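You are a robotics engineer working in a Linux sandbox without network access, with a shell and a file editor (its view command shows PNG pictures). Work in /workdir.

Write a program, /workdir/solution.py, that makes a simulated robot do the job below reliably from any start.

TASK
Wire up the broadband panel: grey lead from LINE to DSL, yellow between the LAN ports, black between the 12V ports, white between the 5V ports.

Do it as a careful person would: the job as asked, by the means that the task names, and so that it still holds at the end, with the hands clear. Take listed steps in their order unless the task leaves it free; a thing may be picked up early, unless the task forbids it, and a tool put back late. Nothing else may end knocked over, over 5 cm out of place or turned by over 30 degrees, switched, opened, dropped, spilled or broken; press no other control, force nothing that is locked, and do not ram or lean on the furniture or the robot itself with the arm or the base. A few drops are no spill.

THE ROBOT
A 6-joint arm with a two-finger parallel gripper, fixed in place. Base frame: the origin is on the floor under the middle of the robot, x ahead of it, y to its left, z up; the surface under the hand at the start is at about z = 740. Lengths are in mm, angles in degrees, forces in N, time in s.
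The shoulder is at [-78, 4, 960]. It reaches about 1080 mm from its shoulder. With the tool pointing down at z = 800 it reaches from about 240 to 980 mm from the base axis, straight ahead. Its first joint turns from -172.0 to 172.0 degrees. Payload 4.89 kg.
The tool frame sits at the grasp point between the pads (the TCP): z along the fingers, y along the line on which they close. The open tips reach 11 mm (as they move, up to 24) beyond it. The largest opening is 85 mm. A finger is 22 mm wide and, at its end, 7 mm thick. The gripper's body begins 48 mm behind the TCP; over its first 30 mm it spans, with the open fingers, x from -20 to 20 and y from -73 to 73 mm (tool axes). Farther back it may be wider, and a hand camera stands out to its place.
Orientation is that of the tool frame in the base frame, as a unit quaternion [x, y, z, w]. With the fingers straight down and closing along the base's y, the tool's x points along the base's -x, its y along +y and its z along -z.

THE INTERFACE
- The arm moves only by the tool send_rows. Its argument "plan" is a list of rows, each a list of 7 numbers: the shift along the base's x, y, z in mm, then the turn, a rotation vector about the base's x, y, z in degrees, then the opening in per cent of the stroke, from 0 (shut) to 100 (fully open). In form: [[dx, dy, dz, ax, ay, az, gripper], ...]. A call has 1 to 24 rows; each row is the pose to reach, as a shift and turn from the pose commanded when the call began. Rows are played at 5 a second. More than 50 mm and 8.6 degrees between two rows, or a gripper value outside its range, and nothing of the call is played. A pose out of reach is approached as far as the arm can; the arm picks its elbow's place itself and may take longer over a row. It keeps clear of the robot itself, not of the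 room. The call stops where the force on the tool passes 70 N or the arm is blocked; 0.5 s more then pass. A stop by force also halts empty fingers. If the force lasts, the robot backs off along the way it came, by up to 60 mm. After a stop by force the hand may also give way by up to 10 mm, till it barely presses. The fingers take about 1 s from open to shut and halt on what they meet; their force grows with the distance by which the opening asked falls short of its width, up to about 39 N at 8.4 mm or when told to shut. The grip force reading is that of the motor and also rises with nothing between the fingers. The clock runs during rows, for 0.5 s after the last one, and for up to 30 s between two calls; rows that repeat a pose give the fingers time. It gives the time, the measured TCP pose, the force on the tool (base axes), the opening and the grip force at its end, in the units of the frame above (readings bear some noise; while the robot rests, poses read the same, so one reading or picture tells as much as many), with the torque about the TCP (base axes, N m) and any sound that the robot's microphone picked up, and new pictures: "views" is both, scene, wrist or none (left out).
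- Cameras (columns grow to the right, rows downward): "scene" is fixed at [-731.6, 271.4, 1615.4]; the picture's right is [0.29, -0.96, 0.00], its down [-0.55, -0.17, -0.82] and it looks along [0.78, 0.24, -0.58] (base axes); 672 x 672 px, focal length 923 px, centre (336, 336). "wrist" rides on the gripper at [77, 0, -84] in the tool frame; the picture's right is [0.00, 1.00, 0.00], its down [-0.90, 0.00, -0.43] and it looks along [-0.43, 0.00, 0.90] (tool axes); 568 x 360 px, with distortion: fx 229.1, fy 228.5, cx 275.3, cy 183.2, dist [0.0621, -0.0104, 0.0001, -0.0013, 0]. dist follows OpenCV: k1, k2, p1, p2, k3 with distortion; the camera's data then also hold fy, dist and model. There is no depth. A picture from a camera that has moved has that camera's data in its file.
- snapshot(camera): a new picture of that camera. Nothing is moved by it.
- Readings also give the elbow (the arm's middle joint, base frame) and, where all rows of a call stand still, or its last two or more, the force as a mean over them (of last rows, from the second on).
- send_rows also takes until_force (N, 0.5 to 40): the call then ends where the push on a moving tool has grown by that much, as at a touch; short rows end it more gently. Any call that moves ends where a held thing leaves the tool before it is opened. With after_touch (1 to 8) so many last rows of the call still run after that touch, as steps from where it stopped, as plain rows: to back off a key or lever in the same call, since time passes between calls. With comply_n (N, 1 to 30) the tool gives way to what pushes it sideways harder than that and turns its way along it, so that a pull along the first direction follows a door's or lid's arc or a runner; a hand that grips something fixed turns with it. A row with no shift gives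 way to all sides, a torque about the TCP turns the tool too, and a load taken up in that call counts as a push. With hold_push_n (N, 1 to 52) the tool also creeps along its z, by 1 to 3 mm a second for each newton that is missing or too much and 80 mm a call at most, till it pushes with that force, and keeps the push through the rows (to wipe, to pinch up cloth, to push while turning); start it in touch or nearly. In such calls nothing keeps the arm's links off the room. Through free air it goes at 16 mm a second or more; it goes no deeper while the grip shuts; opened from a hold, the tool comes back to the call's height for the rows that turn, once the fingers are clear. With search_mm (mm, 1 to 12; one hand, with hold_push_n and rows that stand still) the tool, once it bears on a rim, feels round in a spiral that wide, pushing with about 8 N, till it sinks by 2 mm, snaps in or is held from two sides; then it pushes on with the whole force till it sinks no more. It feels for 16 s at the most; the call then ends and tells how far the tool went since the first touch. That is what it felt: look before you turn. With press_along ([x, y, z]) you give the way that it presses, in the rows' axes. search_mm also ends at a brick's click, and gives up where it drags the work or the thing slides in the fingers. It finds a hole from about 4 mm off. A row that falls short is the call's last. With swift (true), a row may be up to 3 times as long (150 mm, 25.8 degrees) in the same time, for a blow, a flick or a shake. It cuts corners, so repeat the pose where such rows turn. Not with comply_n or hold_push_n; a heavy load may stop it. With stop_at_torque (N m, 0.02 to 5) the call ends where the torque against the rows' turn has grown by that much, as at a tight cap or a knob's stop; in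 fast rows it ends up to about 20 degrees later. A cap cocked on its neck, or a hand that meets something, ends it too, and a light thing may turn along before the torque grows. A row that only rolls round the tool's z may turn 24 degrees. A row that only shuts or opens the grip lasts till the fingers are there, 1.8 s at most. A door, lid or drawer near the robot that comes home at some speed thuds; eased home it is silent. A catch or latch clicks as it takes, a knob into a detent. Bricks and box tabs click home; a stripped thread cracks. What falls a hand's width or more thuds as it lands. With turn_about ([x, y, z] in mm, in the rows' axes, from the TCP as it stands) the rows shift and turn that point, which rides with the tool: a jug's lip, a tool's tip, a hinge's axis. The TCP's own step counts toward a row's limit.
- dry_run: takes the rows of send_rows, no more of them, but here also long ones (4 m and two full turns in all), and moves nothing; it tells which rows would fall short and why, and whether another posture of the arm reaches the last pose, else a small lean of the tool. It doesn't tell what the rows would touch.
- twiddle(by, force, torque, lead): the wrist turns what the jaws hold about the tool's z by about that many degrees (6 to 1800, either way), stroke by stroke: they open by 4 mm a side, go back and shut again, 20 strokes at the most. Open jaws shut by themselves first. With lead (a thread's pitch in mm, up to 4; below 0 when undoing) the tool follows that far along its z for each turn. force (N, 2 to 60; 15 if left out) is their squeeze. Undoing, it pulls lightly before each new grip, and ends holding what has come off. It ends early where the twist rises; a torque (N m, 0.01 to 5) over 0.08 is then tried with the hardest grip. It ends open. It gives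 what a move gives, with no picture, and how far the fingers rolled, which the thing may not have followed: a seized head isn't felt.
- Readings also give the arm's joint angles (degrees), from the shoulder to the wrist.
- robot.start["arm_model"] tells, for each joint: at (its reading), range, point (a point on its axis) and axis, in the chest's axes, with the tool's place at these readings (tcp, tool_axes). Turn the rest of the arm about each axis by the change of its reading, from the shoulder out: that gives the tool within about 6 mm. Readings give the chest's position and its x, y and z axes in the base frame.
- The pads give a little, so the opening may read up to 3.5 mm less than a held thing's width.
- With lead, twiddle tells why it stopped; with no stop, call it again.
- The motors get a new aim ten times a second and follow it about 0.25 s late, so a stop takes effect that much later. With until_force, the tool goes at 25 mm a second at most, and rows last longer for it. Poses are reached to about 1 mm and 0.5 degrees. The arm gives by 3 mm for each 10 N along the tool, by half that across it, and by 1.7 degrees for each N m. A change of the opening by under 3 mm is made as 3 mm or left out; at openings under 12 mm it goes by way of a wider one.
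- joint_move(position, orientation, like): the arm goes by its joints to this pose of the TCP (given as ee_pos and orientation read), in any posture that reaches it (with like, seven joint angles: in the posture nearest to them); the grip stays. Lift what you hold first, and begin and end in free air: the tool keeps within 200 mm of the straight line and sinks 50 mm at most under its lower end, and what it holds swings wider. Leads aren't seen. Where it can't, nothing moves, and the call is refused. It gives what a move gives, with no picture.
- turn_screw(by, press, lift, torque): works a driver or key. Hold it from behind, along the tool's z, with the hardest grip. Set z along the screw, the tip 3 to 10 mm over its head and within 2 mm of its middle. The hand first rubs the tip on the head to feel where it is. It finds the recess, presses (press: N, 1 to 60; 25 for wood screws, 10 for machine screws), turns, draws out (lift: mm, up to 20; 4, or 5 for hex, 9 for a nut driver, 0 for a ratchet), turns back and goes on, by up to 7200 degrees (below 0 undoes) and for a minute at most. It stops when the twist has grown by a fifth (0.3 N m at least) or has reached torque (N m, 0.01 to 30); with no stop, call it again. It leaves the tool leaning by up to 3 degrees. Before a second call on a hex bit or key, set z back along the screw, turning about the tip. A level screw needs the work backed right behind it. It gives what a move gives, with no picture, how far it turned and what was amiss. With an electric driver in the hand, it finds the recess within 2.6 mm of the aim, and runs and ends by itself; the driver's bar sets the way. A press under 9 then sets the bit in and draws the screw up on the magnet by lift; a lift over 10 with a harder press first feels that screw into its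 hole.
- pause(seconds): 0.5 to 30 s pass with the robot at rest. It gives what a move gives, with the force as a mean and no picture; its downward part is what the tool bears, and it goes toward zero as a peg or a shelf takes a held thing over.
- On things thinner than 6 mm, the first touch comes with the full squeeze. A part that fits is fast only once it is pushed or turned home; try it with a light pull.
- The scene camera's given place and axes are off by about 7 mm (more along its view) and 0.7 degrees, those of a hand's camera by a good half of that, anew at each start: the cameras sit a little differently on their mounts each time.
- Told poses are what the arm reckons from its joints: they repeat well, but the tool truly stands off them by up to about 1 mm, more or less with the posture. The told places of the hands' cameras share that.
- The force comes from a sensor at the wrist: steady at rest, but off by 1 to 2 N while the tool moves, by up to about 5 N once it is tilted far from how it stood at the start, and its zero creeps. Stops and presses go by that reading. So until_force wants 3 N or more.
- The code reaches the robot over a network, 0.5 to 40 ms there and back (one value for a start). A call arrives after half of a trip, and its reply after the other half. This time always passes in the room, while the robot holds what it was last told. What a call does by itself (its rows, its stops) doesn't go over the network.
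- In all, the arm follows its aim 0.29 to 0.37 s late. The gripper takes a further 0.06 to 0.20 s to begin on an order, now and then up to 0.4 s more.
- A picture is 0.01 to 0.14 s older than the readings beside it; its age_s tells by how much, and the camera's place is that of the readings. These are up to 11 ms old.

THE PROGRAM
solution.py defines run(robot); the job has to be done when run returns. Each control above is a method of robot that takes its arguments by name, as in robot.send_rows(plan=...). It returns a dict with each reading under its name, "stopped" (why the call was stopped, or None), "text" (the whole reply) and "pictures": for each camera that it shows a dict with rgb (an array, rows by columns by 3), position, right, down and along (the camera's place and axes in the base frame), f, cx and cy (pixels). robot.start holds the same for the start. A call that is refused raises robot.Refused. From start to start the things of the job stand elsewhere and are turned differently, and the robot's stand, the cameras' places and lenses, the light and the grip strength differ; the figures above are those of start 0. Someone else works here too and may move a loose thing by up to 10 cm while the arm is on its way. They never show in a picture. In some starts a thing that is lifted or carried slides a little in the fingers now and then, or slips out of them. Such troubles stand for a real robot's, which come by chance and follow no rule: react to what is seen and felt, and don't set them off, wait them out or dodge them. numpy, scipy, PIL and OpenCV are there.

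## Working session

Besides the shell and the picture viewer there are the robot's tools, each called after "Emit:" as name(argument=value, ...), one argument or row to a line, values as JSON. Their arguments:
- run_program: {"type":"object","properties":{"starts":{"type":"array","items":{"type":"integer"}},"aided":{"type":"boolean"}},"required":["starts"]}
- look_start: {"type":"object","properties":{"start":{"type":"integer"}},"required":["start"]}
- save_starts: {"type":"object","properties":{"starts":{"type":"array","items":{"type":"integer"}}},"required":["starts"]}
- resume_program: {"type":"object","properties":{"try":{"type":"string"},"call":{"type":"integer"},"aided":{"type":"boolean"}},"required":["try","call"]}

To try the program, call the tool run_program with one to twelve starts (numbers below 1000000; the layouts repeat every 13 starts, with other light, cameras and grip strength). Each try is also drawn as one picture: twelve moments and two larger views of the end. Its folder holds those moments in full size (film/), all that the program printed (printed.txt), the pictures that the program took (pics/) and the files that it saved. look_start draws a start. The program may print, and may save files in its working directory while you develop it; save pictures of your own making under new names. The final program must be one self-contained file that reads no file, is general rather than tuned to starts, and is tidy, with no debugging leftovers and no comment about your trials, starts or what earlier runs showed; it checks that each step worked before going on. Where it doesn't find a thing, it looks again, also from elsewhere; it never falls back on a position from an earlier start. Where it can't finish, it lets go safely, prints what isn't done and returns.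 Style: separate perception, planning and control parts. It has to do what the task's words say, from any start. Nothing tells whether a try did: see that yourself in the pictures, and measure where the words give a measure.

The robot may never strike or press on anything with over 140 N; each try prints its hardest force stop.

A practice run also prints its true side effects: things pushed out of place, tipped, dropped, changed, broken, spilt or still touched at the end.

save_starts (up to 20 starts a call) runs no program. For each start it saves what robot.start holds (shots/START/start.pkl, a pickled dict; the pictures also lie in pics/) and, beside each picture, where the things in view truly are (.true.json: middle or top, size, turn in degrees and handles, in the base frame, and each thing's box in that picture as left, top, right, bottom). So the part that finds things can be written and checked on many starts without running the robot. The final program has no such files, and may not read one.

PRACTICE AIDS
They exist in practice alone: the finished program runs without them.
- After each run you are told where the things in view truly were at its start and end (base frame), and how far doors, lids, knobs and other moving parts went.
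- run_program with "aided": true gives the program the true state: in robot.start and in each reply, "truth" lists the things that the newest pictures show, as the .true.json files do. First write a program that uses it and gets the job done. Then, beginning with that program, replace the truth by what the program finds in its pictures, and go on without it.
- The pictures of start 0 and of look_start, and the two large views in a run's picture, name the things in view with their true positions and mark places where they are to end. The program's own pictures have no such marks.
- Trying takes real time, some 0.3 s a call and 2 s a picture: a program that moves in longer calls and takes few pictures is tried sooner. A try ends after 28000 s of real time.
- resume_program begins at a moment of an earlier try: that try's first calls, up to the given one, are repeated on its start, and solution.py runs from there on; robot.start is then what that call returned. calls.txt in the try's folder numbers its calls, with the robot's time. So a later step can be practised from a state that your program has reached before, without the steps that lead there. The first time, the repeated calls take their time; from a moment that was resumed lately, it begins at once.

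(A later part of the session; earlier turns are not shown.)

```bash
cd /workdir/dev; cat src/c_panel.py src/d_plugs.py
```

```text
# ----------------------------------------------------------------------------------------------
# Perception: the panel, and how the wrist camera sits on its mount
# ----------------------------------------------------------------------------------------------

def climb(seeds, score, spreads, size=500):
    """The best parameters found by sampling ever closer round the best of the seeds, and their score."""
    random = np.random.default_rng(0)
    crowd = np.array(seeds, float)
    for spread, keep in zip(spreads, np.geomspace(min(40, size // 12), 3, len(spreads)).astype(int)):
        best = crowd[np.argsort(-score(crowd))[:keep]]
        children = np.repeat(best, size // len(best), axis=0)
        crowd = np.r_[best, children + random.normal(size=children.shape) * spread]
    scores = score(crowd)
    return crowd[scores.argmax()], float(scores.max())


def panel_frame(x, y, z, heading):
    return Frame(np.array([x, y, z], float), turn(heading))


def surface_maps(rgb):
    """How blue, wooden, dark and pale each pixel is."""
    soft = blur(rgb, 1.0)
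    warmth, light = np.log((soft[..., 0] + 12) / (soft[..., 2] + 12)), soft.mean(axis=2)
    blue = ramp(warmth, -0.09, -0.41)
    maps = {"blue": blue, "wood": ramp(warmth, 0.26, 0.58) * ramp(light, 30, 70),
            "dark": ramp(light, 90, 50) * (1 - blue), "pale": ramp(warmth, 0.45, 0.21) * ramp(light, 66, 114) * (1 - blue)}
    return {name: blur(values, 2.0) for name, values in maps.items()}


def panel_samples():
    """Groups of points on the panel and before it, with the look that each group should have."""
    groups, wood = [], []
    for left, right, top, look in BOXES:
        front = [(0, y, z) for y in np.linspace(left - 4, right + 4, 7) for z in (40, 52, 74, 100, top - 4)]
        lid = [(x, y, top) for y in np.linspace(left - 4, right + 4, 5) for x in (8, 34)]
        groups.append((look, np.array(front + lid, float)))
        wood += [(BOX_DEPTH, y, top + 12) for y in (left - 10, right + 10)]
    wood += [(x, y, z) for x, z in ((-40, 0), (-100, 0), (0, 22)) for y in np.linspace(-260, 260, 12)]
    return groups + [("wood", np.array(wood, float))]


def locate_panel(cameras, table):
    """The panel's rough place (x, y, z, heading) in the base frame, from the colours of its boxes; or None."""
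    maps, groups = [surface_maps(camera.rgb) for camera in cameras], panel_samples()

    def score(places):
        cos, sin = np.cos(np.radians(places[:, 2:])), np.sin(np.radians(places[:, 2:]))
        total = 0.0
        for look, (x, y, z) in ((look, points.T) for look, points in groups):
            points = np.stack(np.broadcast_arrays(places[:, :1] + cos * x - sin * y,
                                                  places[:, 1:2] + sin * x + cos * y, table + z), -1)
            for camera, looks in zip(cameras, maps):
                pixels = camera.project(points)
                total = total + np.where(camera.shows(pixels), sample(looks[look], pixels), 0.3).mean(axis=1)
        return total / (len(groups) * len(cameras))

    left, right, top, _ = BOXES[-1]
    blue_middle = np.array([10.0, (left + right) / 2, top - 40])
    seeds = []
    for camera, looks in zip(cameras, maps):
        _, _, stats, middles = cv2.connectedComponentsWithStats((looks["blue"] > 0.5).astype(np.uint8))
        for middle in middles[1:][stats[1:, cv2.CC_STAT_AREA] > 150]:
            point = camera.meets(middle, table + blue_middle[2])[0]
            if np.hypot(*point[:2]) < 1400:
                seeds += [[*(point - turn(heading) @ blue_middle)[:2], heading] for heading in range(-180, 180, 6)]
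    if not seeds:
        return None
    (x, y, heading), quality = climb(seeds, score, np.geomspace(25, 2, 9)[:, None] * [1, 1, 0.29], 600)
    return np.array([x, y, table, wrap(heading)]) if quality > 0.5 else None


def peak_offset(before, peak, after):
    """Where the parabola through three samples has its top, in samples from the middle one."""
    return np.clip(0.5 * (before - after) / np.minimum(before - 2 * peak + after, -1e-6), -0.5, 0.5)


class FingerEdges:
    """The edges of the pads in one picture: they show where the camera sits on the hand."""

    def __init__(self, camera, opening):
        """The camera is given in the tool frame."""
        self.camera = camera
        self.warmth = camera.rgb[..., 0] - np.float32(0.6) * camera.rgb[..., 2]
        tip, rows = finger_reach(opening), []
        for side in (-1, 1):
            y = side * (opening / 2 + 0.4)
            rows += [((-PAD_HALF_WIDTH, y, z), (0, 0, 1), (-1, -3 * side, 0)) for z in np.linspace(tip - 33, tip - 5, 10)]
            rows += [((x, y, tip - 0.1), (1, 0, 0), (0, -side, 0.3)) for x in np.linspace(-7, 7, 6)]
            rows += [((PAD_HALF_WIDTH, y + side * t, tip - 3.2), (0, 1, 0), (0.3, 0, 1)) for t in np.linspace(2.5, 5.5, 6)]
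        self.points, along, outward = np.array(rows, float).transpose(1, 0, 2)
        pixels = camera.project(self.points)
        normals = (camera.project(self.points + 0.5 * along) - pixels)[:, ::-1] * [-1, 1]
        signs = np.sign(((camera.project(self.points + 0.3 * outward) - pixels) * normals).sum(axis=1))
        self.normals = normals * (signs / np.linalg.norm(normals, axis=1))[:, None]
        self.found = self.strong = None

    def contrast(self, shifts):
        """How well the edges fit with the camera shifted by each of these amounts."""
        pixels = self.camera.project(self.points - (shifts @ self.camera.axes)[:, None])
        soft = blur(self.warmth, 1.0)
        return (sample(soft, pixels + 2 * self.normals) - sample(soft, pixels - 2 * self.normals)).mean(axis=1)

    def measure(self, mount):
        pixels = self.camera.mounted(mount).project(self.points)
        steps = np.arange(-3.5, 3.6, 0.25)
        profiles = sample(self.warmth, pixels[:, None] + steps[:, None] * self.normals[:, None])
        slopes = profiles[:, 8:] - profiles[:, :-8]
        rows, best = np.arange(len(slopes)), slopes[:, 1:-1].argmax(axis=1) + 1
        offsets = steps[4 + best] + 0.25 * peak_offset(*(slopes[rows, best + k] for k in (-1, 0, 1)))
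        self.found, self.strong = pixels + offsets[:, None] * self.normals, slopes[rows, best] > 15

    def misfit(self, mount):
        return ((self.camera.mounted(mount).project(self.points) - self.found) * self.normals).sum(axis=1) * self.strong


def match_port(camera, port, window):
    """The pixel at which a camera, given in the panel frame, shows a port's middle; or None."""
    middle, fine = np.array([0.0, port.y, PORT_HEIGHT]), 3
    distance = np.linalg.norm(middle - camera.centre)
    if distance > 330 or not camera.shows(camera.project(middle), 22):
        return None

    def area(margin):
        return np.meshgrid(*(np.arange(-n, n + 1) / fine for n in np.rint((np.array(port.hole) / 2 + margin) * fine)))

    y, z = area(4)
    outside = (np.hypot(y, z) - port.hole[0] / 2 if port.kind.round
               else np.maximum(abs(y) - port.hole[0] / 2, abs(z) - port.hole[1] / 2))
    hole, rim = (ramp(outside, edge + 0.5 / fine, edge - 0.5 / fine) for edge in (0.0, 1.1))
    template = blur(rim - hole if port.rim else -hole, fine * 0.9 * distance / camera.lens[0, 0])
    y, z = area(4 + window)
    front = sample(camera.rgb.min(axis=2).astype(np.float32), camera.project(middle + np.stack([0 * y, y, z], -1)))
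    fit = cv2.matchTemplate(front, template, cv2.TM_CCOEFF_NORMED)
    row, column = np.unravel_index(fit.argmax(), fit.shape)
    if fit[row, column] < 0.75 or not (0 < row < fit.shape[0] - 1 and 0 < column < fit.shape[1] - 1):
        return None
    place = np.array([column + peak_offset(*fit[row, column - 1:column + 2]), row + peak_offset(*fit[row - 1:row + 2, column])])
    return camera.project(middle + np.r_[0.0, (place - (np.array(fit.shape[::-1]) - 1) / 2) / fine])


class Calibration:
    """The panel's place in the base frame and the error of the camera's mount, fitted together."""

    def __init__(self, place, fingers):
        self.place, self.fingers = np.array(place, float), fingers
        steps = np.arange(-12, 12.1)
        shifts = np.array(list(itertools.product(steps, steps, steps[::2])))
        self.mount = np.r_[shifts[sum(edges.contrast(shifts) for edges in fingers).argmax()], 0, 0, 0]
        self.cameras, self.matches = [], []
        for _ in range(2):
            self.fit()

    @property
    def frame(self):
        return panel_frame(*self.place)

    def refine(self, cameras, windows):
        """Take in more pictures of the ports, and search these in ever smaller windows."""
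        self.cameras += cameras
        for window in windows:
            placed = [camera.mounted(self.mount).within(self.frame) for camera in self.cameras]
            found = [(index, port, match_port(camera, port, window)) for index, camera in enumerate(placed) for port in PORTS]
            self.matches = [match for match in found if match[2] is not None]
            self.fit()

    def port_misfits(self, place, mount):
        placed = [camera.mounted(mount).within(panel_frame(*place)) for camera in self.cameras]
        return np.array([placed[index].project([0.0, port.y, PORT_HEIGHT]) - pixel
                         for index, port, pixel in self.matches]).reshape(-1, 2)

    def fit(self):
        def misfits(values):
            place, mount = values[:4], values[4:]
            return np.concatenate([self.port_misfits(place, mount).ravel() / 0.3, (place - self.place) / 100, mount[:3] / 5,
                                   mount[3:] / 0.3] + [edges.misfit(mount) / 0.5 for edges in self.fingers])

        for edges in self.fingers:
            edges.measure(self.mount)
        values = least_squares(misfits, np.r_[self.place, self.mount], loss="soft_l1", x_scale="jac").x
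        self.place, self.mount = values[:4], values[4:]

    def confirmed(self):
        """The ports that were seen where the fit puts them."""
        close = np.linalg.norm(self.port_misfits(self.place, self.mount), axis=1) < 1.2
        return {port for (_, port, _), good in zip(self.matches, close) if good}


# ----------------------------------------------------------------------------------------------
# Perception: the plugs
# ----------------------------------------------------------------------------------------------

def rounded_box(low, high, radius):
    """Points whose hull is a box with rounded edges."""
    ways = np.array([way for way in itertools.product((0, 1), repeat=3) if any(way)], float)
    ways /= np.linalg.norm(ways, axis=1, keepdims=True)
    inner = corners(np.add(low, radius), np.subtract(high, radius))
    return (inner[:, None] + radius * corners((-1, -1, -1), (1, 1, 1))[:, None] * ways).reshape(-1, 3)


def ring(x, radius):
    angles = np.linspace(0, 2 * np.pi, 10, endpoint=False)
    return np.c_[np.full(10, x), radius * np.cos(angles), radius * np.sin(angles)]


@lru_cache(None)
def plug_parts(kind):
    """A plug's convex parts, each as points in the plug's frame."""
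    length, width, height = kind.tip
    low, high = np.array([-BODY_LENGTH, -kind.width / 2, -BODY_HEIGHT / 2]), np.array([0, kind.width / 2, BODY_HEIGHT / 2])
    parts = {"body": rounded_box(low, high, BODY_RADIUS), "box": corners(low, high),
             "tail": np.r_[ring(-BODY_LENGTH, 3.8), ring(-TAIL_END, 2.8)],
             "tip": corners((0, -width / 2, -height / 2), (length, width / 2, height / 2))}
    if kind.round:
        parts["tip"] = np.r_[ring(0, width / 2), ring(length, width / 2)]
    if kind.contacts:
        parts["contacts"] = corners((length - 4.2, 1.8 - width / 2, height / 2), (length - 0.8, width / 2 - 1.8, height / 2))
    return parts


def outside_by(camera, points, pixels):
    """How far each pixel lies outside the outline of these points, in pixels; below 0 inside."""
    shown = camera.project(points)
    hull = shown[cv2.convexHull(shown.astype(np.float32), returnPoints=False)[:, 0]]
    normals = (np.roll(hull, -1, axis=0) - hull)[:, ::-1] * [1, -1]
    normals /= np.linalg.norm(normals, axis=1, keepdims=True) + 1e-9
    return (normals @ pixels.T - (normals * hull).sum(axis=1)[:, None]).max(axis=0)


def cover(distance, softness=0.55):
    return 0.5 - 0.5 * np.tanh(distance / (2 * softness))


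class Patch:
    """The pixels round a plug in one view, to be explained by a drawing of the plug."""

    def __init__(self, view, plug, margin=6):
        self.camera = view.camera
        parts = plug_parts(plug.kind)
        hull = plug.frame.outward(np.r_[parts["box"], parts["tip"], parts["tail"]])
        shown = self.camera.project(hull)
        low, high = np.rint(shown.min(axis=0) - margin).clip(0, 2000), np.rint(shown.max(axis=0) + margin).clip(0, 2000)
        pixels = np.stack(np.meshgrid(*(np.arange(a, b + 1) for a, b in zip(low, high))), -1).reshape(-1, 2)
        pixels = pixels[self.camera.shows(pixels) & (outside_by(self.camera, hull, pixels) < margin)]
        cord = plug.frame.outward(np.r_[ring(-TAIL_END - 1, 2.5), ring(-TAIL_END - 8, 6.0)])
        pixels = pixels[outside_by(self.camera, cord, pixels) > 1]
        columns, rows = pixels.astype(int).T
        seen = view.clear[rows, columns]
        self.pixels = pixels[seen]
        self.colours = np.sqrt(self.camera.rgb[rows, columns][seen] + 8.0)
        self.table = np.sqrt(view.table[rows, columns, 1][seen] / 130)
        self.weights = np.ones(len(self.pixels))
        self.paints = {}

    def layers(self, plug):
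        """How much of each pixel each surface of the plug takes up, and what is left for the background."""
        parts, eye = plug_parts(plug.kind), plug.frame.inward(self.camera.centre)

        def distance(points):
            return outside_by(self.camera, plug.frame.outward(points), self.pixels)

        box = parts["box"]
        faces = {}
        for axis, name in enumerate(("end", "side", "top")):
            level = box[:, axis].max() if eye[axis] > box[:, axis].mean() else box[:, axis].min()
            if abs(eye[axis] - box[:, axis].mean()) > np.ptp(box[:, axis]) / 2:
                faces[name] = cover(distance(box[box[:, axis] == level]).clip(None, 8), 1.4)
        shades = {"body": {name: share / sum(faces.values()) for name, share in faces.items()},
                  "tail": {"tail": 1.0}, "tip": {"tip": 1.0}}
        if "contacts" in parts:
            contacts = cover(distance(parts["contacts"]))
            shades["tip"] = {"tip": 1 - contacts, "contacts": contacts}
        order = (("tip", "body", "tail") if eye[0] > 0 else ("tail", "body", "tip") if eye[0] < -BODY_LENGTH
                 else ("body", "tip", "tail"))
        layers, left = {}, np.ones(len(self.pixels))
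        for part in order:
            taken = left * cover(distance(parts[part]))
            layers.update({name: taken * share for name, share in shades[part].items()})
            left = left - taken
        front, middle = self.camera.project([plug.point, plug.middle])
        way = (front - middle) / (np.linalg.norm(front - middle) + 1e-6)
< truncated 40 characters >middle) @ np.array([way, way[::-1] * [1, -1]]).T).T
        layers["fading"] = layers.get("top", 0.0) * ahead / 20
        foot = distance(box[box[:, 2] < 0]).clip(0, None)
        for name, shade in (("table", 1.0), ("shadow", np.exp(-foot / 5)), ("across", across / 20), ("ahead", cover(-ahead, 5))):
            layers[name] = left * shade * self.table
        return layers

    def errors(self, plug):
        """What is left of each pixel's colour when each surface has the paint that fits best."""
        layers = self.layers(plug)
        shares = np.array(list(layers.values()))
        weighted = shares * self.weights ** 2
        paints = np.linalg.solve(weighted @ shares.T + 1e-3 * np.eye(len(shares)), weighted @ self.colours)
        self.paints = dict(zip(layers, paints))
        return shares.T @ paints - self.colours

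    def reweigh(self, plug):
        """Give little weight to pixels that show something else."""
        for _ in range(3):
            squares = (self.errors(plug) ** 2).sum(axis=1)
            self.weights = (1 + squares / (4 * np.median(squares) + 0.2)) ** -0.5
        return float(np.mean(np.log1p(squares / 0.5)))


def fit_plug(views, plug, spreads, rounds=5):
    """The plug's pose that explains these views best. The spreads tell how far each of the steps of
    Plug.changed is likely to be from zero; a step with no spread is left out."""
    spreads = np.array(spreads, float)
    free, step = np.flatnonzero(spreads), np.zeros(6)
    for _ in range(rounds):
        patches = [patch for patch in (Patch(view, plug.changed(step)) for view in views) if len(patch.pixels) > 150]
        for patch in patches:
            patch.reweigh(plug.changed(step))

        def misfits(step):
            moved = plug.changed(step)
            return np.concatenate([(patch.errors(moved) * patch.weights[:, None]).ravel() / 1.5 for patch in patches]
                                  + [step[free] / spreads[free]])

        for _ in range(2):
            here = misfits(step)
            slopes = np.array([(misfits(step + 0.05 * np.eye(6)[axis]) - here) / 0.05 for axis in free])
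            change = 1.3 * np.linalg.solve(slopes @ slopes.T, -slopes @ here)
            step[free] += change / max(1.0, np.max(abs(change) / np.array([1.5, 1.5, 1.5, 6, 6, 10])[free]))
    return plug.changed(step), patches


def thick_spots(view, look):
    """Places on the table where something of this look is as thick as a plug, and no thicker."""
    step = 1.5
    span = np.arange(-1.25, 1.25, step / view.camera.centre[2]) * view.camera.centre[2]
    points = grid(view.camera.centre[0] + span, view.camera.centre[1] + span, 8.0)[:, :, 0]
    values = np.nan_to_num(view.read(view.looks[look], points))
    thick = blur(values, 4.0 / step)
    tops = (thick > 0.62) & (thick >= cv2.dilate(thick, np.ones((11, 11)))) & (blur(values, 16.0 / step) < 0.55)
    return points[tops & (np.hypot(span[:, None], span) < span[-1])]


@lru_cache(None)
def plug_probes(kind, pale_tip):
    """Probes round a plug's outline: x, y, the way that the plug's height shifts it, and the weight
    with which it should (above 0) or should not (below 0) have the plug's colour."""
    half, rows = kind.width / 2, []
    for side in (-1, 1):
        for x in (-24, -17, -11, -4):
            rows += [(x, side * (half - 2.5), 0, 0.6 * side, 1.0), (x, side * (half + 2.5), 0, side, -1.0)]
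        rows += [(-25.5, 3 * side, -0.6, 0, 1.0), (-2.5, 3 * side, 0.6, 0, 1.0), (-31.5, 7.5 * side, -1, 0.4 * side, -1.5),
                 (3.5 + pale_tip * kind.tip[0], 2 * side, 1 - 0.6 * pale_tip, 0, -1.0), (4, 8 * side, 1, 0.5 * side, -0.5)]
    rows += [(x, 0, 0, 0, 1.0) for x in (-35, -31, -18, -10) + (kind.tip[0] / 2,) * pale_tip]
    return np.array(rows, float).T


def plug_likeness(views, look, kind, places):
    """How well a plug with its middle and heading at each of these places fits the views, up to 1."""
    x, y, x_way, y_way, weights = plug_probes(kind, kind in (PHONE, MICRO))
    ahead = np.stack([np.cos(np.radians(places[:, 3:])), np.sin(np.radians(places[:, 3:])), 0 * places[:, 3:]], -1)
    left, middle = np.cross(UP, ahead), places[:, None, :3]
    fan, reach = np.meshgrid(np.radians(np.arange(-64, 65, 16)), (6.0, 12.0))
    total, seen = 0.0, 6.0
    for view in views:
        def at(x, y):
            return view.read(view.looks[look], middle + ahead * (x + BODY_LENGTH / 2)[..., None] + left * y[..., None])

        sight = middle - view.camera.centre
        forward, across = (abs((sight * way).sum(axis=-1) / sight[..., 2]) * BODY_HEIGHT / 2 for way in (ahead, left))
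        cords = [at((start + way * reach * np.cos(fan)).ravel(), (reach * np.sin(fan)).ravel())
                 .reshape(-1, *fan.shape).min(axis=1).max(axis=1) for start, way in ((-TAIL_END, -1), (kind.tip[0] + 1, 1))]
        values = np.c_[at(x + x_way * forward, y + y_way * across), ramp(np.transpose(cords), 0.1, 0.6)]
        shares = np.r_[weights, 4.0, -3.0] * 300 / np.linalg.norm(sight, axis=-1)
        total = total + np.nansum(shares * (2 * values - 1), axis=1)
        seen = seen + (abs(shares) * np.isfinite(values)).sum(axis=1)
    return total / seen


def plug_at(views, leads, spot):
    """The plug that fits best near a spot, of these leads of one look; None if it has the brightness of none."""
    views = [view for view in views if np.isfinite(view.read(view.lightness, spot[None]))[0]]
    seeds = [(spot[0] + dx, spot[1] + dy, 7.0, heading)
             for dx in (-4, 0, 4) for dy in (-4, 0, 4) for heading in range(-180, 180, 15)]
    spreads = np.geomspace(3, 0.6, 5)[:, None] * [1, 1, 0.7 * (len(views) > 1), 3]
    found = []
    for lead, kind in ((lead, kind) for lead in leads for kind in lead.kinds):
        place, score = climb(seeds, lambda places: plug_likeness(views, lead.look, kind, places)
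                             - np.interp(places[:, 2], (0, 6, 56), (0.6, 0, 0.2)), spreads, 120)
        found.append(Plug(lead, kind, place[:3] + turn(place[3])[:, 0] * BODY_LENGTH / 2, wrap(place[3]), score=score))
    light = plug_lightness(views, max(found, key=lambda plug: plug.score))
    margins = {lead: min(light - lead.lightness[0], lead.lightness[1] - light) for lead in leads}
    return max((plug for plug in found if margins[plug.lead] > 0), key=lambda plug: (margins[plug.lead], plug.score), default=None)


def plug_lightness(views, plug):
    """How light a plug's top is, where it doesn't glint."""
    top = plug.frame.outward(grid((-21, -14, -7), (-2, 2), BODY_HEIGHT / 2).reshape(-1, 3))
    values = np.array([view.read(view.lightness, top) for view in views])
    return np.percentile(values[np.isfinite(values)], 40) if np.isfinite(values).any() else np.nan


def find_plugs(views, leads, near=None):
    """The loose plugs of these leads, the surest first; with near, only those round that point."""
    found = []
    for look in dict.fromkeys(lead.look for lead in leads):
        spots = []
        for spot in (spot for view in views for spot in thick_spots(view, look)):
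            if all(np.linalg.norm(spot - other) > 10 for other in spots) and (near is None or np.linalg.norm(spot - near) < 35):
                spots.append(spot)
        found += [plug_at(views, [lead for lead in leads if lead.look == look], spot) for spot in spots]
    plugs = []
    for plug in sorted((plug for plug in found if plug and plug.score > 0.62), key=lambda plug: -plug.score):
        if all(np.linalg.norm(plug.middle - other.middle) > (24 if other.lead.look == plug.lead.look else 10) for other in plugs):
            plugs.append(plug)
    return plugs


def measure_plug(views, expected, kinds):
    """The exact pose of a plug and which of these kinds it is, from close views; None if it isn't there."""
    rough = min(find_plugs(views, [expected.lead], expected.middle),
                key=lambda plug: np.linalg.norm(plug.middle - expected.middle), default=None)
    if rough is None or rough.score < 0.72:
        return None
    fits = [fit_plug(views, replace(rough, kind=kind), (5, 5, 5, 15, 15, 10), 7) for kind in kinds]
    plug, patches = min(fits, key=lambda fit: sum(patch.reweigh(fit[0]) for patch in fit[1]))
    if len(patches) < 2 or np.linalg.norm(plug.middle - expected.middle) > 15:
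        return None
    if abs(plug.pitch) < 2 and plug.middle[2] < 8:
        plug = plug.changed(np.array([0, 0, 0, 0, -plug.pitch, 0]))
    lowest = BODY_HEIGHT / 2 + (BODY_LENGTH / 2 - BODY_RADIUS) * np.sin(np.radians(abs(plug.pitch)))
    return replace(plug, point=plug.point + UP * max(0.0, lowest - plug.middle[2]))


def plug_in_port(lead, port, standout):
    return Plug(lead, port.kind, np.array([-standout, port.y, PORT_HEIGHT]), 0.0)


def measure_standout(view, lead, port):
    """How far a port's plug stands out from its seat, seen from above; None if the port has no plug."""
    standouts = np.arange(-1, 14, 0.5)
    places = np.c_[-standouts - BODY_LENGTH / 2, np.tile([port.y, PORT_HEIGHT, 0.0], (len(standouts), 1))]
    scores = plug_likeness([view], lead.look, port.kind, places)
    if scores.max() < 0.45:
        return None
    plug, _ = fit_plug([view], plug_in_port(lead, port, standouts[scores.argmax()]), (6, 1, 0, 3, 0, 0))
    return -float(plug.point[0])


class Scene:
    """What a round of pictures from above shows: the table, the loose plugs and other things that stand about."""
    CELL, CORNER = 3.0, np.array([-520.0, -640.0])

    def __init__(self, views, leads):
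        self.views = views
        self.cells = grid(np.arange(self.CORNER[0], 90, self.CELL), np.arange(self.CORNER[1], 520, self.CELL), 0)[:, :, 0]
        littered = [self.littered(self.cells + height * UP) for height in (2.5, 9.0, 16.0)]
        self.bare = ~np.any(littered, axis=0)
        self.table = self.find_table(~littered[0])
        self.plugs = [plug for plug in find_plugs(views, leads) if plug.middle[0] < 85 and abs(plug.middle[1]) < 480]
        self.clutter = self.find_clutter()

    def littered(self, points):
        """Whether something other than the bare table is at these points; unseen points count as taken."""
        readings = np.array([view.read(view.looks["any"], points) for view in self.views])
        return ~np.isfinite(readings).any(axis=0) | (agreed(readings) > 0.25)

    def find_table(self, bare):
        """For each cell, how far it lies within the outline of the table as far as that was seen."""
        outline = np.zeros(bare.shape, np.uint8)
        broad = np.argwhere(~grow(~bare, 5))[:, ::-1].astype(np.int32)
        if len(broad):
            cv2.fillConvexPoly(outline, cv2.convexHull(broad), 1)
        return self.depth_in(grow(outline, 5))

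    def depth_in(self, mask):
        return cv2.distanceTransform(mask.astype(np.uint8), cv2.DIST_L2, 5).clip(0, 500) * self.CELL

    def at(self, chart, points):
        """The values that a chart of the cells has at these points."""
        return sample(chart.astype(np.float32), ((np.asarray(points)[..., :2] - self.CORNER) / self.CELL)[..., ::-1])

    def find_clutter(self):
        """Columns, as boxes, that hold whatever stands on the table thicker than a cord and taller than a plug."""
        cell, levels = 12.0, np.array([24.0, 50.0, 80.0, 110.0, 140.0])
        points = grid(np.arange(-480, 90, cell), np.arange(-600, 500, cell), levels)
        taken = np.zeros(points.shape[:3], bool)
        for part, radius, quorum in ((np.s_[:, :, :1], 4, 2), (np.s_[:, :, 1:], 12, 1)):
            thick = [grow(~grow(view.clear & (blur(view.looks["any"], 1.0) < 0.4), radius) & view.clear, radius + 2)
                     for view in self.views]
            taken[part] = agreed([view.read(mask, points[part]) for view, mask in zip(self.views, thick)], quorum) > 0.5
        feet = points[:, :, 0] * [1, 1, 0]
        taken[(self.at(self.table, feet) < 32) | (feet[..., 0] > -50) & (abs(feet[..., 1]) < 310)] = False
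        for plug in (plug for plug in self.plugs if plug.score > 0.75):
            taken[np.linalg.norm(feet - plug.middle, axis=-1) < 28, 0] = False
        heights = (taken * levels).max(axis=2) * grow(taken[:, :, 0], 4)
        feet, heights = feet[heights > 0], heights[heights > 0, None]
        return np.stack([feet - [cell / 2, cell / 2, 0], feet + [cell / 2, cell / 2, 14] + heights * UP], axis=1)

    def plugs_of(self, lead, anchor=None):
        """A lead's loose plugs: the one within its length of the port that holds it, or else up to two."""
        plugs = [plug for plug in self.plugs if plug.lead is lead]
        found = [] if anchor else plugs[:1]
        for root in [plug_in_port(lead, anchor, 0.0)] if anchor else found[:]:
            found += [plug for plug in plugs if 0 < np.linalg.norm(plug.middle - root.middle) < lead.span + 30][:1]
        return found

    def cord_of(self, lead, views=()):
        """The cells that lie within a lead's length of its plugs and have its look, in its own or in these views."""
        readings = [view.read(view.looks[lead.look], self.cells + 2.5 * UP) for view in views or self.views]
        detour = sum(np.linalg.norm(self.cells - plug.middle, axis=-1) for plug in self.plugs_of(lead))
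        return (agreed(readings) > 0.45) & (detour < lead.span + 45) & ((self.table > 8) | (self.cells[..., 0] > -30))

    def crowding(self, lead):
        """For each cell, how close anything but this lead lies to it, from 0 to 1."""
        return ramp(self.depth_in(self.bare | grow(self.cord_of(lead), 5)), 34, 8)

    @cached_property
    def hazard(self):
        """For each cell, how close the table's edge or a standing thing is, from 0 to 1."""
        free = np.ones(self.bare.shape, bool)
        free[tuple(np.rint((self.clutter.mean(axis=1)[:, :2] - self.CORNER) / self.CELL).astype(int).T)] = False
        edge = ramp(self.table, 55, 20) * (self.cells[..., 0] < -70)
        return np.maximum(edge, ramp(self.depth_in(free), 85, 35))


class Surroundings:
    """Where other things lie close round a plug."""
    STEP, HALF, LEVELS = 1.5, 48.0, np.array([2.5, 10.0, 16.0, 24.0])

    def __init__(self, views, plug, doubt):
        self.corner = plug.middle[:2] - self.HALF
        span = np.arange(0, 2 * self.HALF, self.STEP)
        points = grid(self.corner[0] + span, self.corner[1] + span, self.LEVELS)
        readings = np.array([view.read(view.looks["any"], points, grow(view.camera.outline(plug.solids(doubt), plug.frame), 2))
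                             for view in views])
        self.taken = ramp(agreed(readings, np.where(self.LEVELS < 5, 1, 2)), 0.3, 0.6)

    def hindrance(self, points):
        """The area, in square centimetres, in which things reach up to these points, given 1.5 mm apart."""
        rows, columns = np.rint((points[:, :2] - self.corner) / self.STEP).astype(int).clip(0, len(self.taken) - 1).T
        return (self.taken[rows, columns] * (points[:, 2:] < self.LEVELS + 2.5)).max(axis=1).sum() * self.STEP ** 2 / 100
```

```bash
cd /workdir/dev; cat src/e_plan.py
```

```text
# ----------------------------------------------------------------------------------------------
# Planning
# ----------------------------------------------------------------------------------------------

WIDE, NARROW = 30.0, 24.0
CLEAR_HEIGHT = 82.0
HANG_OFFSET = 75.0
STANDOUT_LIMIT = 1.5


def gap(pose, opening, boxes):
    """A lower bound of the distance between the hand and these upright boxes; below 0 if they meet."""
    boxes = boxes[np.linalg.norm(np.clip(pose.point, boxes[:, 0], boxes[:, 1])[:, :2] - pose.point[:2], axis=1) < 230]
    if not len(boxes):
        return 100.0
    axes, hand = pose.frame.axes.T, np.array(hand_solids(opening), float)
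    ways = np.r_[np.eye(3), axes, np.cross(axes[:, None], np.eye(3)).reshape(-1, 3)]
    lengths = np.linalg.norm(ways, axis=1, keepdims=True)
    ways = (ways / (lengths + 1e-9))[lengths[:, 0] > 0.01].T
    apart = abs((pose.frame.outward(hand.mean(axis=1)) @ ways)[:, None] - boxes.mean(axis=1) @ ways)
    sizes = (np.ptp(hand, axis=1) @ abs(axes @ ways))[:, None] + np.ptp(boxes, axis=1) @ abs(ways)
    return float((apart - sizes / 2).max(axis=2).min())


class Room:
    """What the hand has to keep clear of: hard things, and the cords that hang from the seated plugs."""

    def __init__(self, seated=(), clutter=np.zeros((0, 2, 3))):
        self.clutter = clutter
        plugs = [((-48, port.y - 9, PORT_HEIGHT - 7), (0, port.y + 9, PORT_HEIGHT + 7)) for port in seated]
        loops = [((-125, port.y - 42, 25), (0, port.y + 42, PORT_HEIGHT + 5)) for port in seated]
        self.hard = np.r_[np.array([*PANEL_SOLIDS, *plugs], float), clutter]
        self.loops = np.array(loops, float).reshape(-1, 2, 3)
        self.all = np.r_[self.hard, self.loops]

    def route(self, start, goal, opening):
        """The waypoints of a free way between two poses: straight, or else higher and farther from the panel."""
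        def moved(pose, x, z):
            return replace(pose, point=np.array([min(pose.point[0], x), pose.point[1], max(pose.point[2], z)]))

        def clearance(way):
            return min(gap(pose, opening, self.all) for pose in along(way, 12, 6))

        ways = [[start, goal]] + [[start, moved(start, x, z), moved(goal, x, z), goal] for x, z in (
            (100, 115), (-110, 115), (-150, 115), (100, 160), (-190, 160), (100, 250))]
        ways += [[start, moved(start, 100, z), moved(start, -190, z), moved(goal, -190, z), moved(goal, 100, z), goal] for z in (160, 250)]
        wanted = min(8.0, gap(start, opening, self.all) - 0.5, gap(goal, opening, self.all) - 0.5)
        return next((way for way in ways if clearance(way) >= wanted), None) or max(ways, key=clearance)

    def way(self, start, poses, opening):
        """The waypoints of a free way from a pose through these others."""
        return [pose for a, b in zip([start, *poses], poses) for pose in self.route(a, b, opening)[1:]]


@dataclass(frozen=True, eq=False)
class Grasp:
    """A way to take a plug. Exact ones allow plugging it in; the others only laying it elsewhere.
    In a backward one the camera is on the side of the plug's tip."""
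    plug: Plug
    pose: Pose
    opening: float
    backward: bool
    exact: bool
    cost: float

    @property
    def approach(self):
        return self.pose.backed((CLEAR_HEIGHT + 27 - self.pose.point[2]) / np.cos(np.radians(self.pose.tilt)))

    @property
    def heading(self):
        """The plug's heading once it is held, counted through the wrist's turn."""
        return self.pose.heading - np.sign(self.pose.heading) * 180 * self.backward

    def held(self, point):
        """Where a point on the plug's axis is in the tool frame, once the fingers have centred it."""
        return self.pose.frame.inward(point) * [1, 0, 1]

    def holding(self, middle, heading, roll=0.0):
        """The tool's pose that holds the plug level, with its middle at this point."""
        sign = -1 if self.backward else 1
        attitude = Pose(self.pose.point, heading + self.pose.heading - self.heading,
                        self.pose.tilt - sign * self.plug.pitch, sign * roll)
        return attitude.placing(self.held(self.plug.middle), middle)


def finger_ends(plug):
    """The two corners at the end of the pads, in the tool frame, when they hold this plug."""
    return np.array([[side * PAD_HALF_WIDTH, 0, finger_reach(plug.kind.width)] for side in (-1, 1)])


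def grasp_pose(plug, heading, tilt, back, aside=0.0):
    """The pose that has the pads down at the plug's underside, and this far back from its front."""
    upright, pose = replace(plug, roll=0.0).frame, Pose(np.zeros(3), heading, tilt)
    ends = finger_ends(plug) @ pose.frame.axes.T @ upright.axes
    return pose.shifted(upright.outward([-back - ends[:, 0].max(), aside, 1 - BODY_HEIGHT / 2 - ends[:, 2].min()]))


def grasp_options(plug, surroundings, exact):
    """Ways to set the fingers round a plug, with costs for a poor hold and for things under the fingers."""
    ends, upright = finger_ends(plug), replace(plug, roll=0.0).frame
    leans, twists, backs = (((20, 13, 28), (0, -10, 10), (5.5, 8.5)) if exact
                            else ((18, 4, 32), (0, -16, 16), (4, -4, 11)))
    for backward, lean, twist, back, floor, (opening, aside) in itertools.product(
            (False,) if exact else (False, True), leans, twists, backs, (1.0, 5.5),
            ((WIDE, 0), (NARROW, 0), (WIDE, -4.5), (WIDE, 4.5))):
        tilt = np.clip(lean + (-plug.pitch if backward else plug.pitch), -5, 38)
        pose = grasp_pose(plug, wrap(plug.heading + twist + 180 * backward), tilt, back, aside)
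        pose = pose.shifted(UP * max(0.0, floor - pose.frame.outward(ends)[:, 2].min()))
        depth = BODY_HEIGHT / 2 - upright.inward(pose.frame.outward(ends.mean(axis=0)))[2]
        across = np.arange(0.75 - opening / 2 - 8, opening / 2 + 8, 1.5)
        swept = pose.frame.outward(grid(np.arange(-12, 12.1, 1.5), across, ends[0, 2]).reshape(-1, 3))
        swept = swept[abs(upright.inward(swept)[:, 1]) > plug.kind.width / 2]
        cost = (0.04 * abs(lean - leans[0]) + 0.06 * abs(twist) + 0.12 * abs(back - backs[0]) + 0.1 * abs(aside)
                + 0.3 * (opening == NARROW) + 0.5 * backward + (0.7 if exact else 0.4) * max(0.0, 8 - depth)
                + 14 * surroundings.hindrance(swept))
        if depth > 3.5 and cost < 16 and (not exact or 11 < tilt - plug.pitch < 42):
            yield Grasp(plug, pose, opening, backward, exact, cost)


def curl_cost(lead, anchor, heading):
    """The cost of bringing a lead's second plug round from the wrong side, which leaves a curl in the cord."""
    return lead.span / 80 * (anchor is not None and heading * lead.side(anchor) < -110)


def plan_grasp(plug, surroundings, room, reach, exact, anchor):
    """The best grasp for which there is room, or None. The anchor is the port that holds the lead, if any."""
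    options = []
    for grasp in grasp_options(plug, surroundings, exact):
        for pose in (replace(grasp.pose, heading=grasp.pose.heading + turns) for turns in (0, -360, 360)):
            if reach.allows(pose):
                options.append(replace(grasp, pose=pose))
    options.sort(key=lambda grasp: grasp.cost + exact * curl_cost(plug.lead, anchor, grasp.pose.heading))

    def clearance(grasp, boxes):
        return min(gap(pose, grasp.opening, boxes) for pose in along([grasp.approach, grasp.pose], 15, 90))

    free = (grasp for grasp in options if gap(grasp.pose, grasp.opening, room.hard) > 4 and clearance(grasp, room.hard) > 4)
    for grasp in itertools.islice(free, 6):
        if reach.confirms([grasp.approach, grasp.pose]):
            return replace(grasp, cost=grasp.cost + 2 * (clearance(grasp, room.loops) < 0))
    return None


def plan_looks(grasp, room, reach):
    """Poses for two close pictures of a plug: one from the side, then one from where it will be taken."""
    heading, looks = grasp.pose.heading, []
    inward = -1 if heading > 0 else 1
    for turns in ((60, 80, -60, 45, -80, 110), (0, 15, -15, -35, 130, 160)):
        poses = (Pose(np.zeros(3), heading + inward * angle, tilt).placing([20, 0, distance], grasp.plug.middle)
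                 for distance in (72, 104, 135) for angle in turns for tilt in (20, 32, 8))
        looks += itertools.islice((pose for pose in poses if reach.allows(pose) and gap(pose, WIDE, room.all) > 6
                                   and all(abs(pose.heading - other.heading) > 44 for other in looks) and reach.confirms([pose])), 1)
    return looks


def under_loop(points):
    """How deep points lie where the yellow lead will hang, or too near the panel; 0 if they don't."""
    x, y = points[..., 0], points[..., 1] - np.mean([port.y for port in YELLOW.ports])
    return np.maximum(190 * (1 - np.hypot(x / 190, y / 225)), x + 120).clip(0, None)


def outlays(lead, anchor, scene, reach):
    """Where a lead's free plug may lie while this port holds the other: (cost, middle, heading), the best first."""
    crowding, side, options = scene.crowding(lead), lead.side(anchor), []
    widest = 15 + lead.span / 9
    for angle in range(-70, 71, 10):
        way = turn(angle)[:, 0]
        middle = np.array([-BODY_LENGTH / 2, anchor.y, BODY_HEIGHT / 2]) - 0.94 * lead.span * way
        patch = middle + np.array([25 * way, [0, 0, 0], [-22, 0, 0], [-45, 0, 0]])
        heading = 180 * side + 1.25 * angle
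        if not reach.allows(Pose(middle, heading - 4 * side)):
            heading -= 360 * side
        cost = (2 * scene.at(crowding, patch).sum() + 20 * scene.at(scene.hazard, patch).max() + max(0.0, abs(angle) - widest) / 3
                + abs(angle + side * (widest - 15)) / 40 + curl_cost(lead, anchor, heading))
        options.append((float(cost), middle, heading))
    return sorted(options, key=lambda option: option[0])


def parkings(lead, scene):
    """Where a loose lead may be laid out straight: (cost, the held plug's middle, heading), the best first."""
    places = grid(np.arange(-360, -139, 20), np.arange(-300, 301, 20), np.arange(-120, 121, 15)).reshape(-1, 3)
    ways = np.c_[np.cos(np.radians(places[:, 2])), np.sin(np.radians(places[:, 2]))]
    stations = np.r_[-25, np.linspace(0, lead.span, 13), lead.span + 25]
    weights = np.interp(abs(stations - lead.span / 2), (lead.span / 2 - 40, lead.span / 2), (0.5, 1.5))
    points = places[:, None, :2] - ways[:, None] * stations[:, None]
    costs = (scene.at(scene.crowding(lead), points) @ weights + 20 * scene.at(scene.hazard, points).max(axis=1)
             + under_loop(points + [15, 0]).max(axis=1) / 6 + abs(points.mean(axis=1) - [-240, 0]).sum(axis=1) / 400)
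    if lead is WHITE:
        costs += 2 * ramp(np.linalg.norm(points - [-BLACK.span, 0], axis=-1).min(axis=1), 130, 70)
    return [(costs[index], np.r_[places[index, :2], BODY_HEIGHT / 2], places[index, 2]) for index in np.argsort(costs)[:60]]


class Carriage:
    """The poses through which a held plug is carried. A loose lead is lifted till it hangs clear and is
    laid out from above, so that it drags nothing along; an anchored one is led round within its length."""

    def __init__(self, grasp, scene, room, reach, anchor):
        self.grasp, self.scene, self.room, self.reach, self.anchor = grasp, scene, room, reach, anchor
        self.lead = grasp.plug.lead

    def hanging(self, point, heading, roll=0.0):
        """The pose from which the other plug hangs above a point."""
        return self.grasp.holding((*(point[:2] + HANG_OFFSET * turn(heading)[:2, 0]), self.lead.span + 35), heading, roll)

    def tethered(self, point, heading):
        """The pose high above a point, or as much nearer to the anchor as the cord needs."""
        root, height = plug_in_port(self.lead, self.anchor, 0.0).middle, 0.48 * self.lead.span
        way = (point - root)[:2]
        most = np.sqrt((0.9 * self.lead.span) ** 2 - (height - PORT_HEIGHT) ** 2)
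        return self.grasp.holding((*(root[:2] + way * min(1.0, most / np.linalg.norm(way))), height), heading)

    def rise(self, start, heading, far):
        """Up from where the plug is, while the other plug lies at far."""
        if self.anchor:
            return [self.tethered(start, heading)]
        top = self.hanging(np.clip(far[:2], (-320, -190), (-200, 220)), heading)
        low = self.grasp.holding(start, heading)
        return [low.shifted((top.point - low.point) * [0.35, 0.35, 0.6]), top]

    def arc(self, far, end, heading, roll=0.0):
        """Down round the point where the hanging plug touches the table, till the held one is at end."""
        way = (end - far)[:2]
        radius, first = np.hypot(np.linalg.norm(way), end[2]), heading + wrap(bearing(far, end) - heading)
        angles = np.linspace(np.arccos(HANG_OFFSET / radius), np.arcsin(end[2] / radius), 5)
        return [self.hanging(far, first, roll)] + [
            self.grasp.holding((*(far[:2] + way * radius * np.cos(angle) / np.linalg.norm(way)), radius * np.sin(angle)),
                               first + share * (heading - first), roll)
            for angle, share in zip(angles, (0, 0, 0.15, 0.5, 1))]

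    def feasible(self, poses):
        return (all(self.reach.allows(pose) and gap(pose, WIDE, self.room.hard) > 5 for pose in poses)
                and self.reach.confirms([self.grasp.approach, poses[0], poses[-1]]))

    def to_port(self, port):
        """The poses that end before a port, and where the other plug will lie; or None."""
        end = np.array([-59.0, port.y, CLEAR_HEIGHT])
        if self.anchor:
            return [self.tethered(end - [25, 0, 0], 0.0), self.grasp.holding(end, 0.0)], None
        fars = (middle - [45, 0, 0] for _, middle, _ in outlays(self.lead, port, self.scene, self.reach)[:6])
        return next(((self.arc(far, end, 0.0), far) for far in fars if self.feasible(self.arc(far, end, 0.0))), None)

    def to_table(self, roll=0.0):
        """The poses that end with the plug on the table, or just above it if it is to be rolled; or None."""
        places = outlays(self.lead, self.anchor, self.scene, self.reach) if self.anchor else parkings(self.lead, self.scene)
        for _, middle, heading in places:
            end = middle + UP * (18 if roll else 1)
            if self.anchor:
                heading = self.grasp.heading + wrap(heading - self.grasp.heading)
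                ways = ([self.tethered(end, turned), self.grasp.holding(end + 20 * UP, turned, roll), self.grasp.holding(end, turned, roll)]
                        for turned in (heading, 0.85 * heading))
            else:
                arc = self.arc(middle - self.lead.span * turn(heading)[:, 0], end + 20 * UP, heading, roll)
                ways = [[*arc, self.grasp.holding(end, heading, roll)]]
            for poses in filter(self.feasible, ways):
                return poses
        return None


def rake_pose(x, y, z):
    """The pose that has the lowest edge of the shut fingers at this point."""
    return Pose(np.zeros(3), 0.0, 40.0).placing([PAD_HALF_WIDTH, 0, finger_reach(0)], (x, y, z))


def rake_look(x, y):
    """The pose from which the camera looks at a point the way that the raking fingers go."""
    return Pose(np.zeros(3), 0.0, 20.0).placing(CAMERA_PLACE, np.array([x, y, 0]) - 240 * rake_pose(x, y, 0).frame.axes[:, 2])


def rake_options(points, plugs, room):
    """Places where the shut fingers can reach behind the cord at these points to draw it out, with their costs."""
    inmost = max(plugs, key=lambda plug: plug.middle[0], default=None)
    for y in np.arange(-380, 330, 6):
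        strip = points[abs(points[:, 1] - y) < 10, 0]
        if len(strip) < 5 or strip.max() < -200:
            continue
        cord = np.percentile(strip, 90) + 9 * any(abs(plug.middle[1] - y) < 32 for plug in plugs)
        x = next((x for x in np.arange(cord + 14, cord - 5, -1.5) if gap(rake_pose(x, y, 0), 0, room.hard) > 2), None)
        if x is not None and min(gap(rake_pose(x - back, y, 0), 0, room.hard) for back in range(20, 160, 20)) > 3:
            off = abs(np.hypot(*(inmost.tail[:2] - (cord, y))) - 90) / 30 if inmost else -cord / 30
            yield np.array([x, y]), off + 0.5 * max(0.0, cord + 8 - x) + 4 * (gap(rake_pose(x - 40, y, 0), 0, room.loops) < 0)


@dataclass(frozen=True, eq=False)
class Step:
    """Something to do next, at a place: "plug in", "shift", "rake", or "replug" a plug that is in a port."""
    action: str
    lead: Lead
    place: np.ndarray
    cost: float
    grasp: Grasp = None
    port: Port = None


def cheapest(steps):
    return min(steps, key=lambda step: step.cost, default=None)


class Planner:
    """Chooses the next step for a scene. Seated tells, for each port with a plug, how far that stands out."""

    def __init__(self, scene, seated, reach, tried):
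        self.scene, self.seated, self.reach, self.tried = scene, seated, reach, tried
        self.room = Room(seated, scene.clutter)

    def anchor(self, lead):
        return next((port for port in lead.ports if port in self.seated), None)

    def free_ports(self, lead):
        return [port for port in lead.ports if port not in self.seated]

    def loose(self, lead):
        return self.scene.plugs_of(lead, self.anchor(lead)) if self.free_ports(lead) else []

    def overlooked(self):
        """The leads with a plug that is neither in a port nor was seen on the table."""
        return [lead for lead in LEADS if len(self.loose(lead)) < len(self.free_ports(lead))]

    def far_end(self, plug):
        """Where a lead's other plug is, or would be if the lead lay straight."""
        others = [other.middle for other in self.loose(plug.lead) if np.linalg.norm(other.middle - plug.middle) > 25]
        return others[0] if others else plug.middle - plug.lead.span * turn(plug.heading)[:, 0]

    def grasp(self, plug, exact, views=()):
        """The best grasp for a plug; with views, these are close ones and the plug's pose is exact."""
        surroundings = Surroundings([*self.scene.views, *views], plug, 1.0 if views else 2.5)
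        return plan_grasp(plug, surroundings, self.room, self.reach, exact, self.anchor(plug.lead))

    def carriage(self, grasp):
        return Carriage(grasp, self.scene, self.room, self.reach, self.anchor(grasp.plug.lead))

    def step(self, action, lead, place, cost, **details):
        """A step, made dearer by each earlier one of its kind at this place."""
        repeats = sum(action == step.action and np.linalg.norm(place[:2] - step.place[:2]) < 20 for step in self.tried)
        return Step(action, lead, place, cost + 4.5 * repeats, **details)

    def plugging(self, lead):
        ports = self.free_ports(lead)[:1 if lead is GREY else 2]
        extras = [0.0 if self.anchor(lead) else 0.5 * outlays(lead, port, self.scene, self.reach)[0][0] for port in ports]
        for plug in self.loose(lead):
            grasp = self.grasp(plug, True)
            for port, extra in zip(ports, extras):
                if grasp and (port.kind == plug.kind or len(ports) == 1):
                    cost = grasp.cost + min(extra, 3.0) + 20 * max(0.0, 0.78 - plug.score)
                    yield self.step("plug in", lead, plug.middle, cost, grasp=grasp, port=port)

    def replugging(self, lead, port, cost):
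        plug = plug_in_port(lead, port, max(0.0, self.seated[port]))
        grasp = Grasp(plug, grasp_pose(plug, 0.0, 20.0, 5.5), WIDE, False, True, 0.0)
        return self.step("replug", lead, plug.middle, cost, grasp=grasp, port=port)

    def freeing(self, lead, extra):
        """Steps that bring a lead to a better place."""
        for plug in self.loose(lead):
            grasp = self.grasp(plug, False)
            if grasp:
                yield self.step("shift", lead, plug.middle, extra + 0.7 * grasp.cost + 20 * max(0.0, 0.78 - plug.score), grasp=grasp)
        yield from self.raking(lead, extra + 6)

    def raking(self, lead, extra, views=()):
        for place, cost in rake_options(self.scene.cells[self.scene.cord_of(lead, views)], self.loose(lead), self.room):
            yield self.step("rake", lead, place, extra + cost + 10 * (place[0] < -80))

    def touches(self, lead, points, distance):
        """Whether a lead's cord comes this near to any of the points."""
        return len(points) and self.scene.at(self.scene.depth_in(~self.scene.cord_of(lead)), points).min() < distance

    def in_the_way(self, lead):
        """Whether this lead lies across the yellow one, or where that will hang."""
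        plugs = self.loose(lead)
        if self.anchor(lead) or not plugs:
            return not self.anchor(lead)
        points = np.linspace(plugs[0].middle, self.far_end(plugs[0]), 30)
        return under_loop(points).max() > 0 or self.touches(YELLOW, points, 6)

    def tidying(self, leads):
        return cheapest(step for lead in leads if self.in_the_way(lead) for step in self.freeing(lead, 0.0))

    def connecting(self, lead):
        for port in lead.ports:
            if self.seated.get(port, 0.0) > STANDOUT_LIMIT:
                return self.replugging(lead, port, 0.0)
        steps = list(self.plugging(lead))
        if all(step.cost > 7 for step in steps):
            steps += self.freeing(lead, 7.0)
            if self.anchor(lead):
                steps.append(self.replugging(lead, self.anchor(lead), 18.0))
            middles = [plug.middle for plug in self.loose(lead)]
            for other in LEADS:
                if other is not lead and self.anchor(other) is None and self.touches(other, middles, 28):
                    steps += self.freeing(other, 10.0)
        return cheapest(steps)

    def next_step(self, lead):
        """The next step toward connecting a lead, or None. The yellow one will hang in front of the
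        black and the white one's ports, so these two leads are first brought out from there."""
        tidy = lead is YELLOW and self.anchor(lead) is None and sum(step.lead in (BLACK, WHITE) for step in self.tried) < 8
        return (self.tidying((BLACK, WHITE)) if tidy else None) or self.connecting(lead)
```

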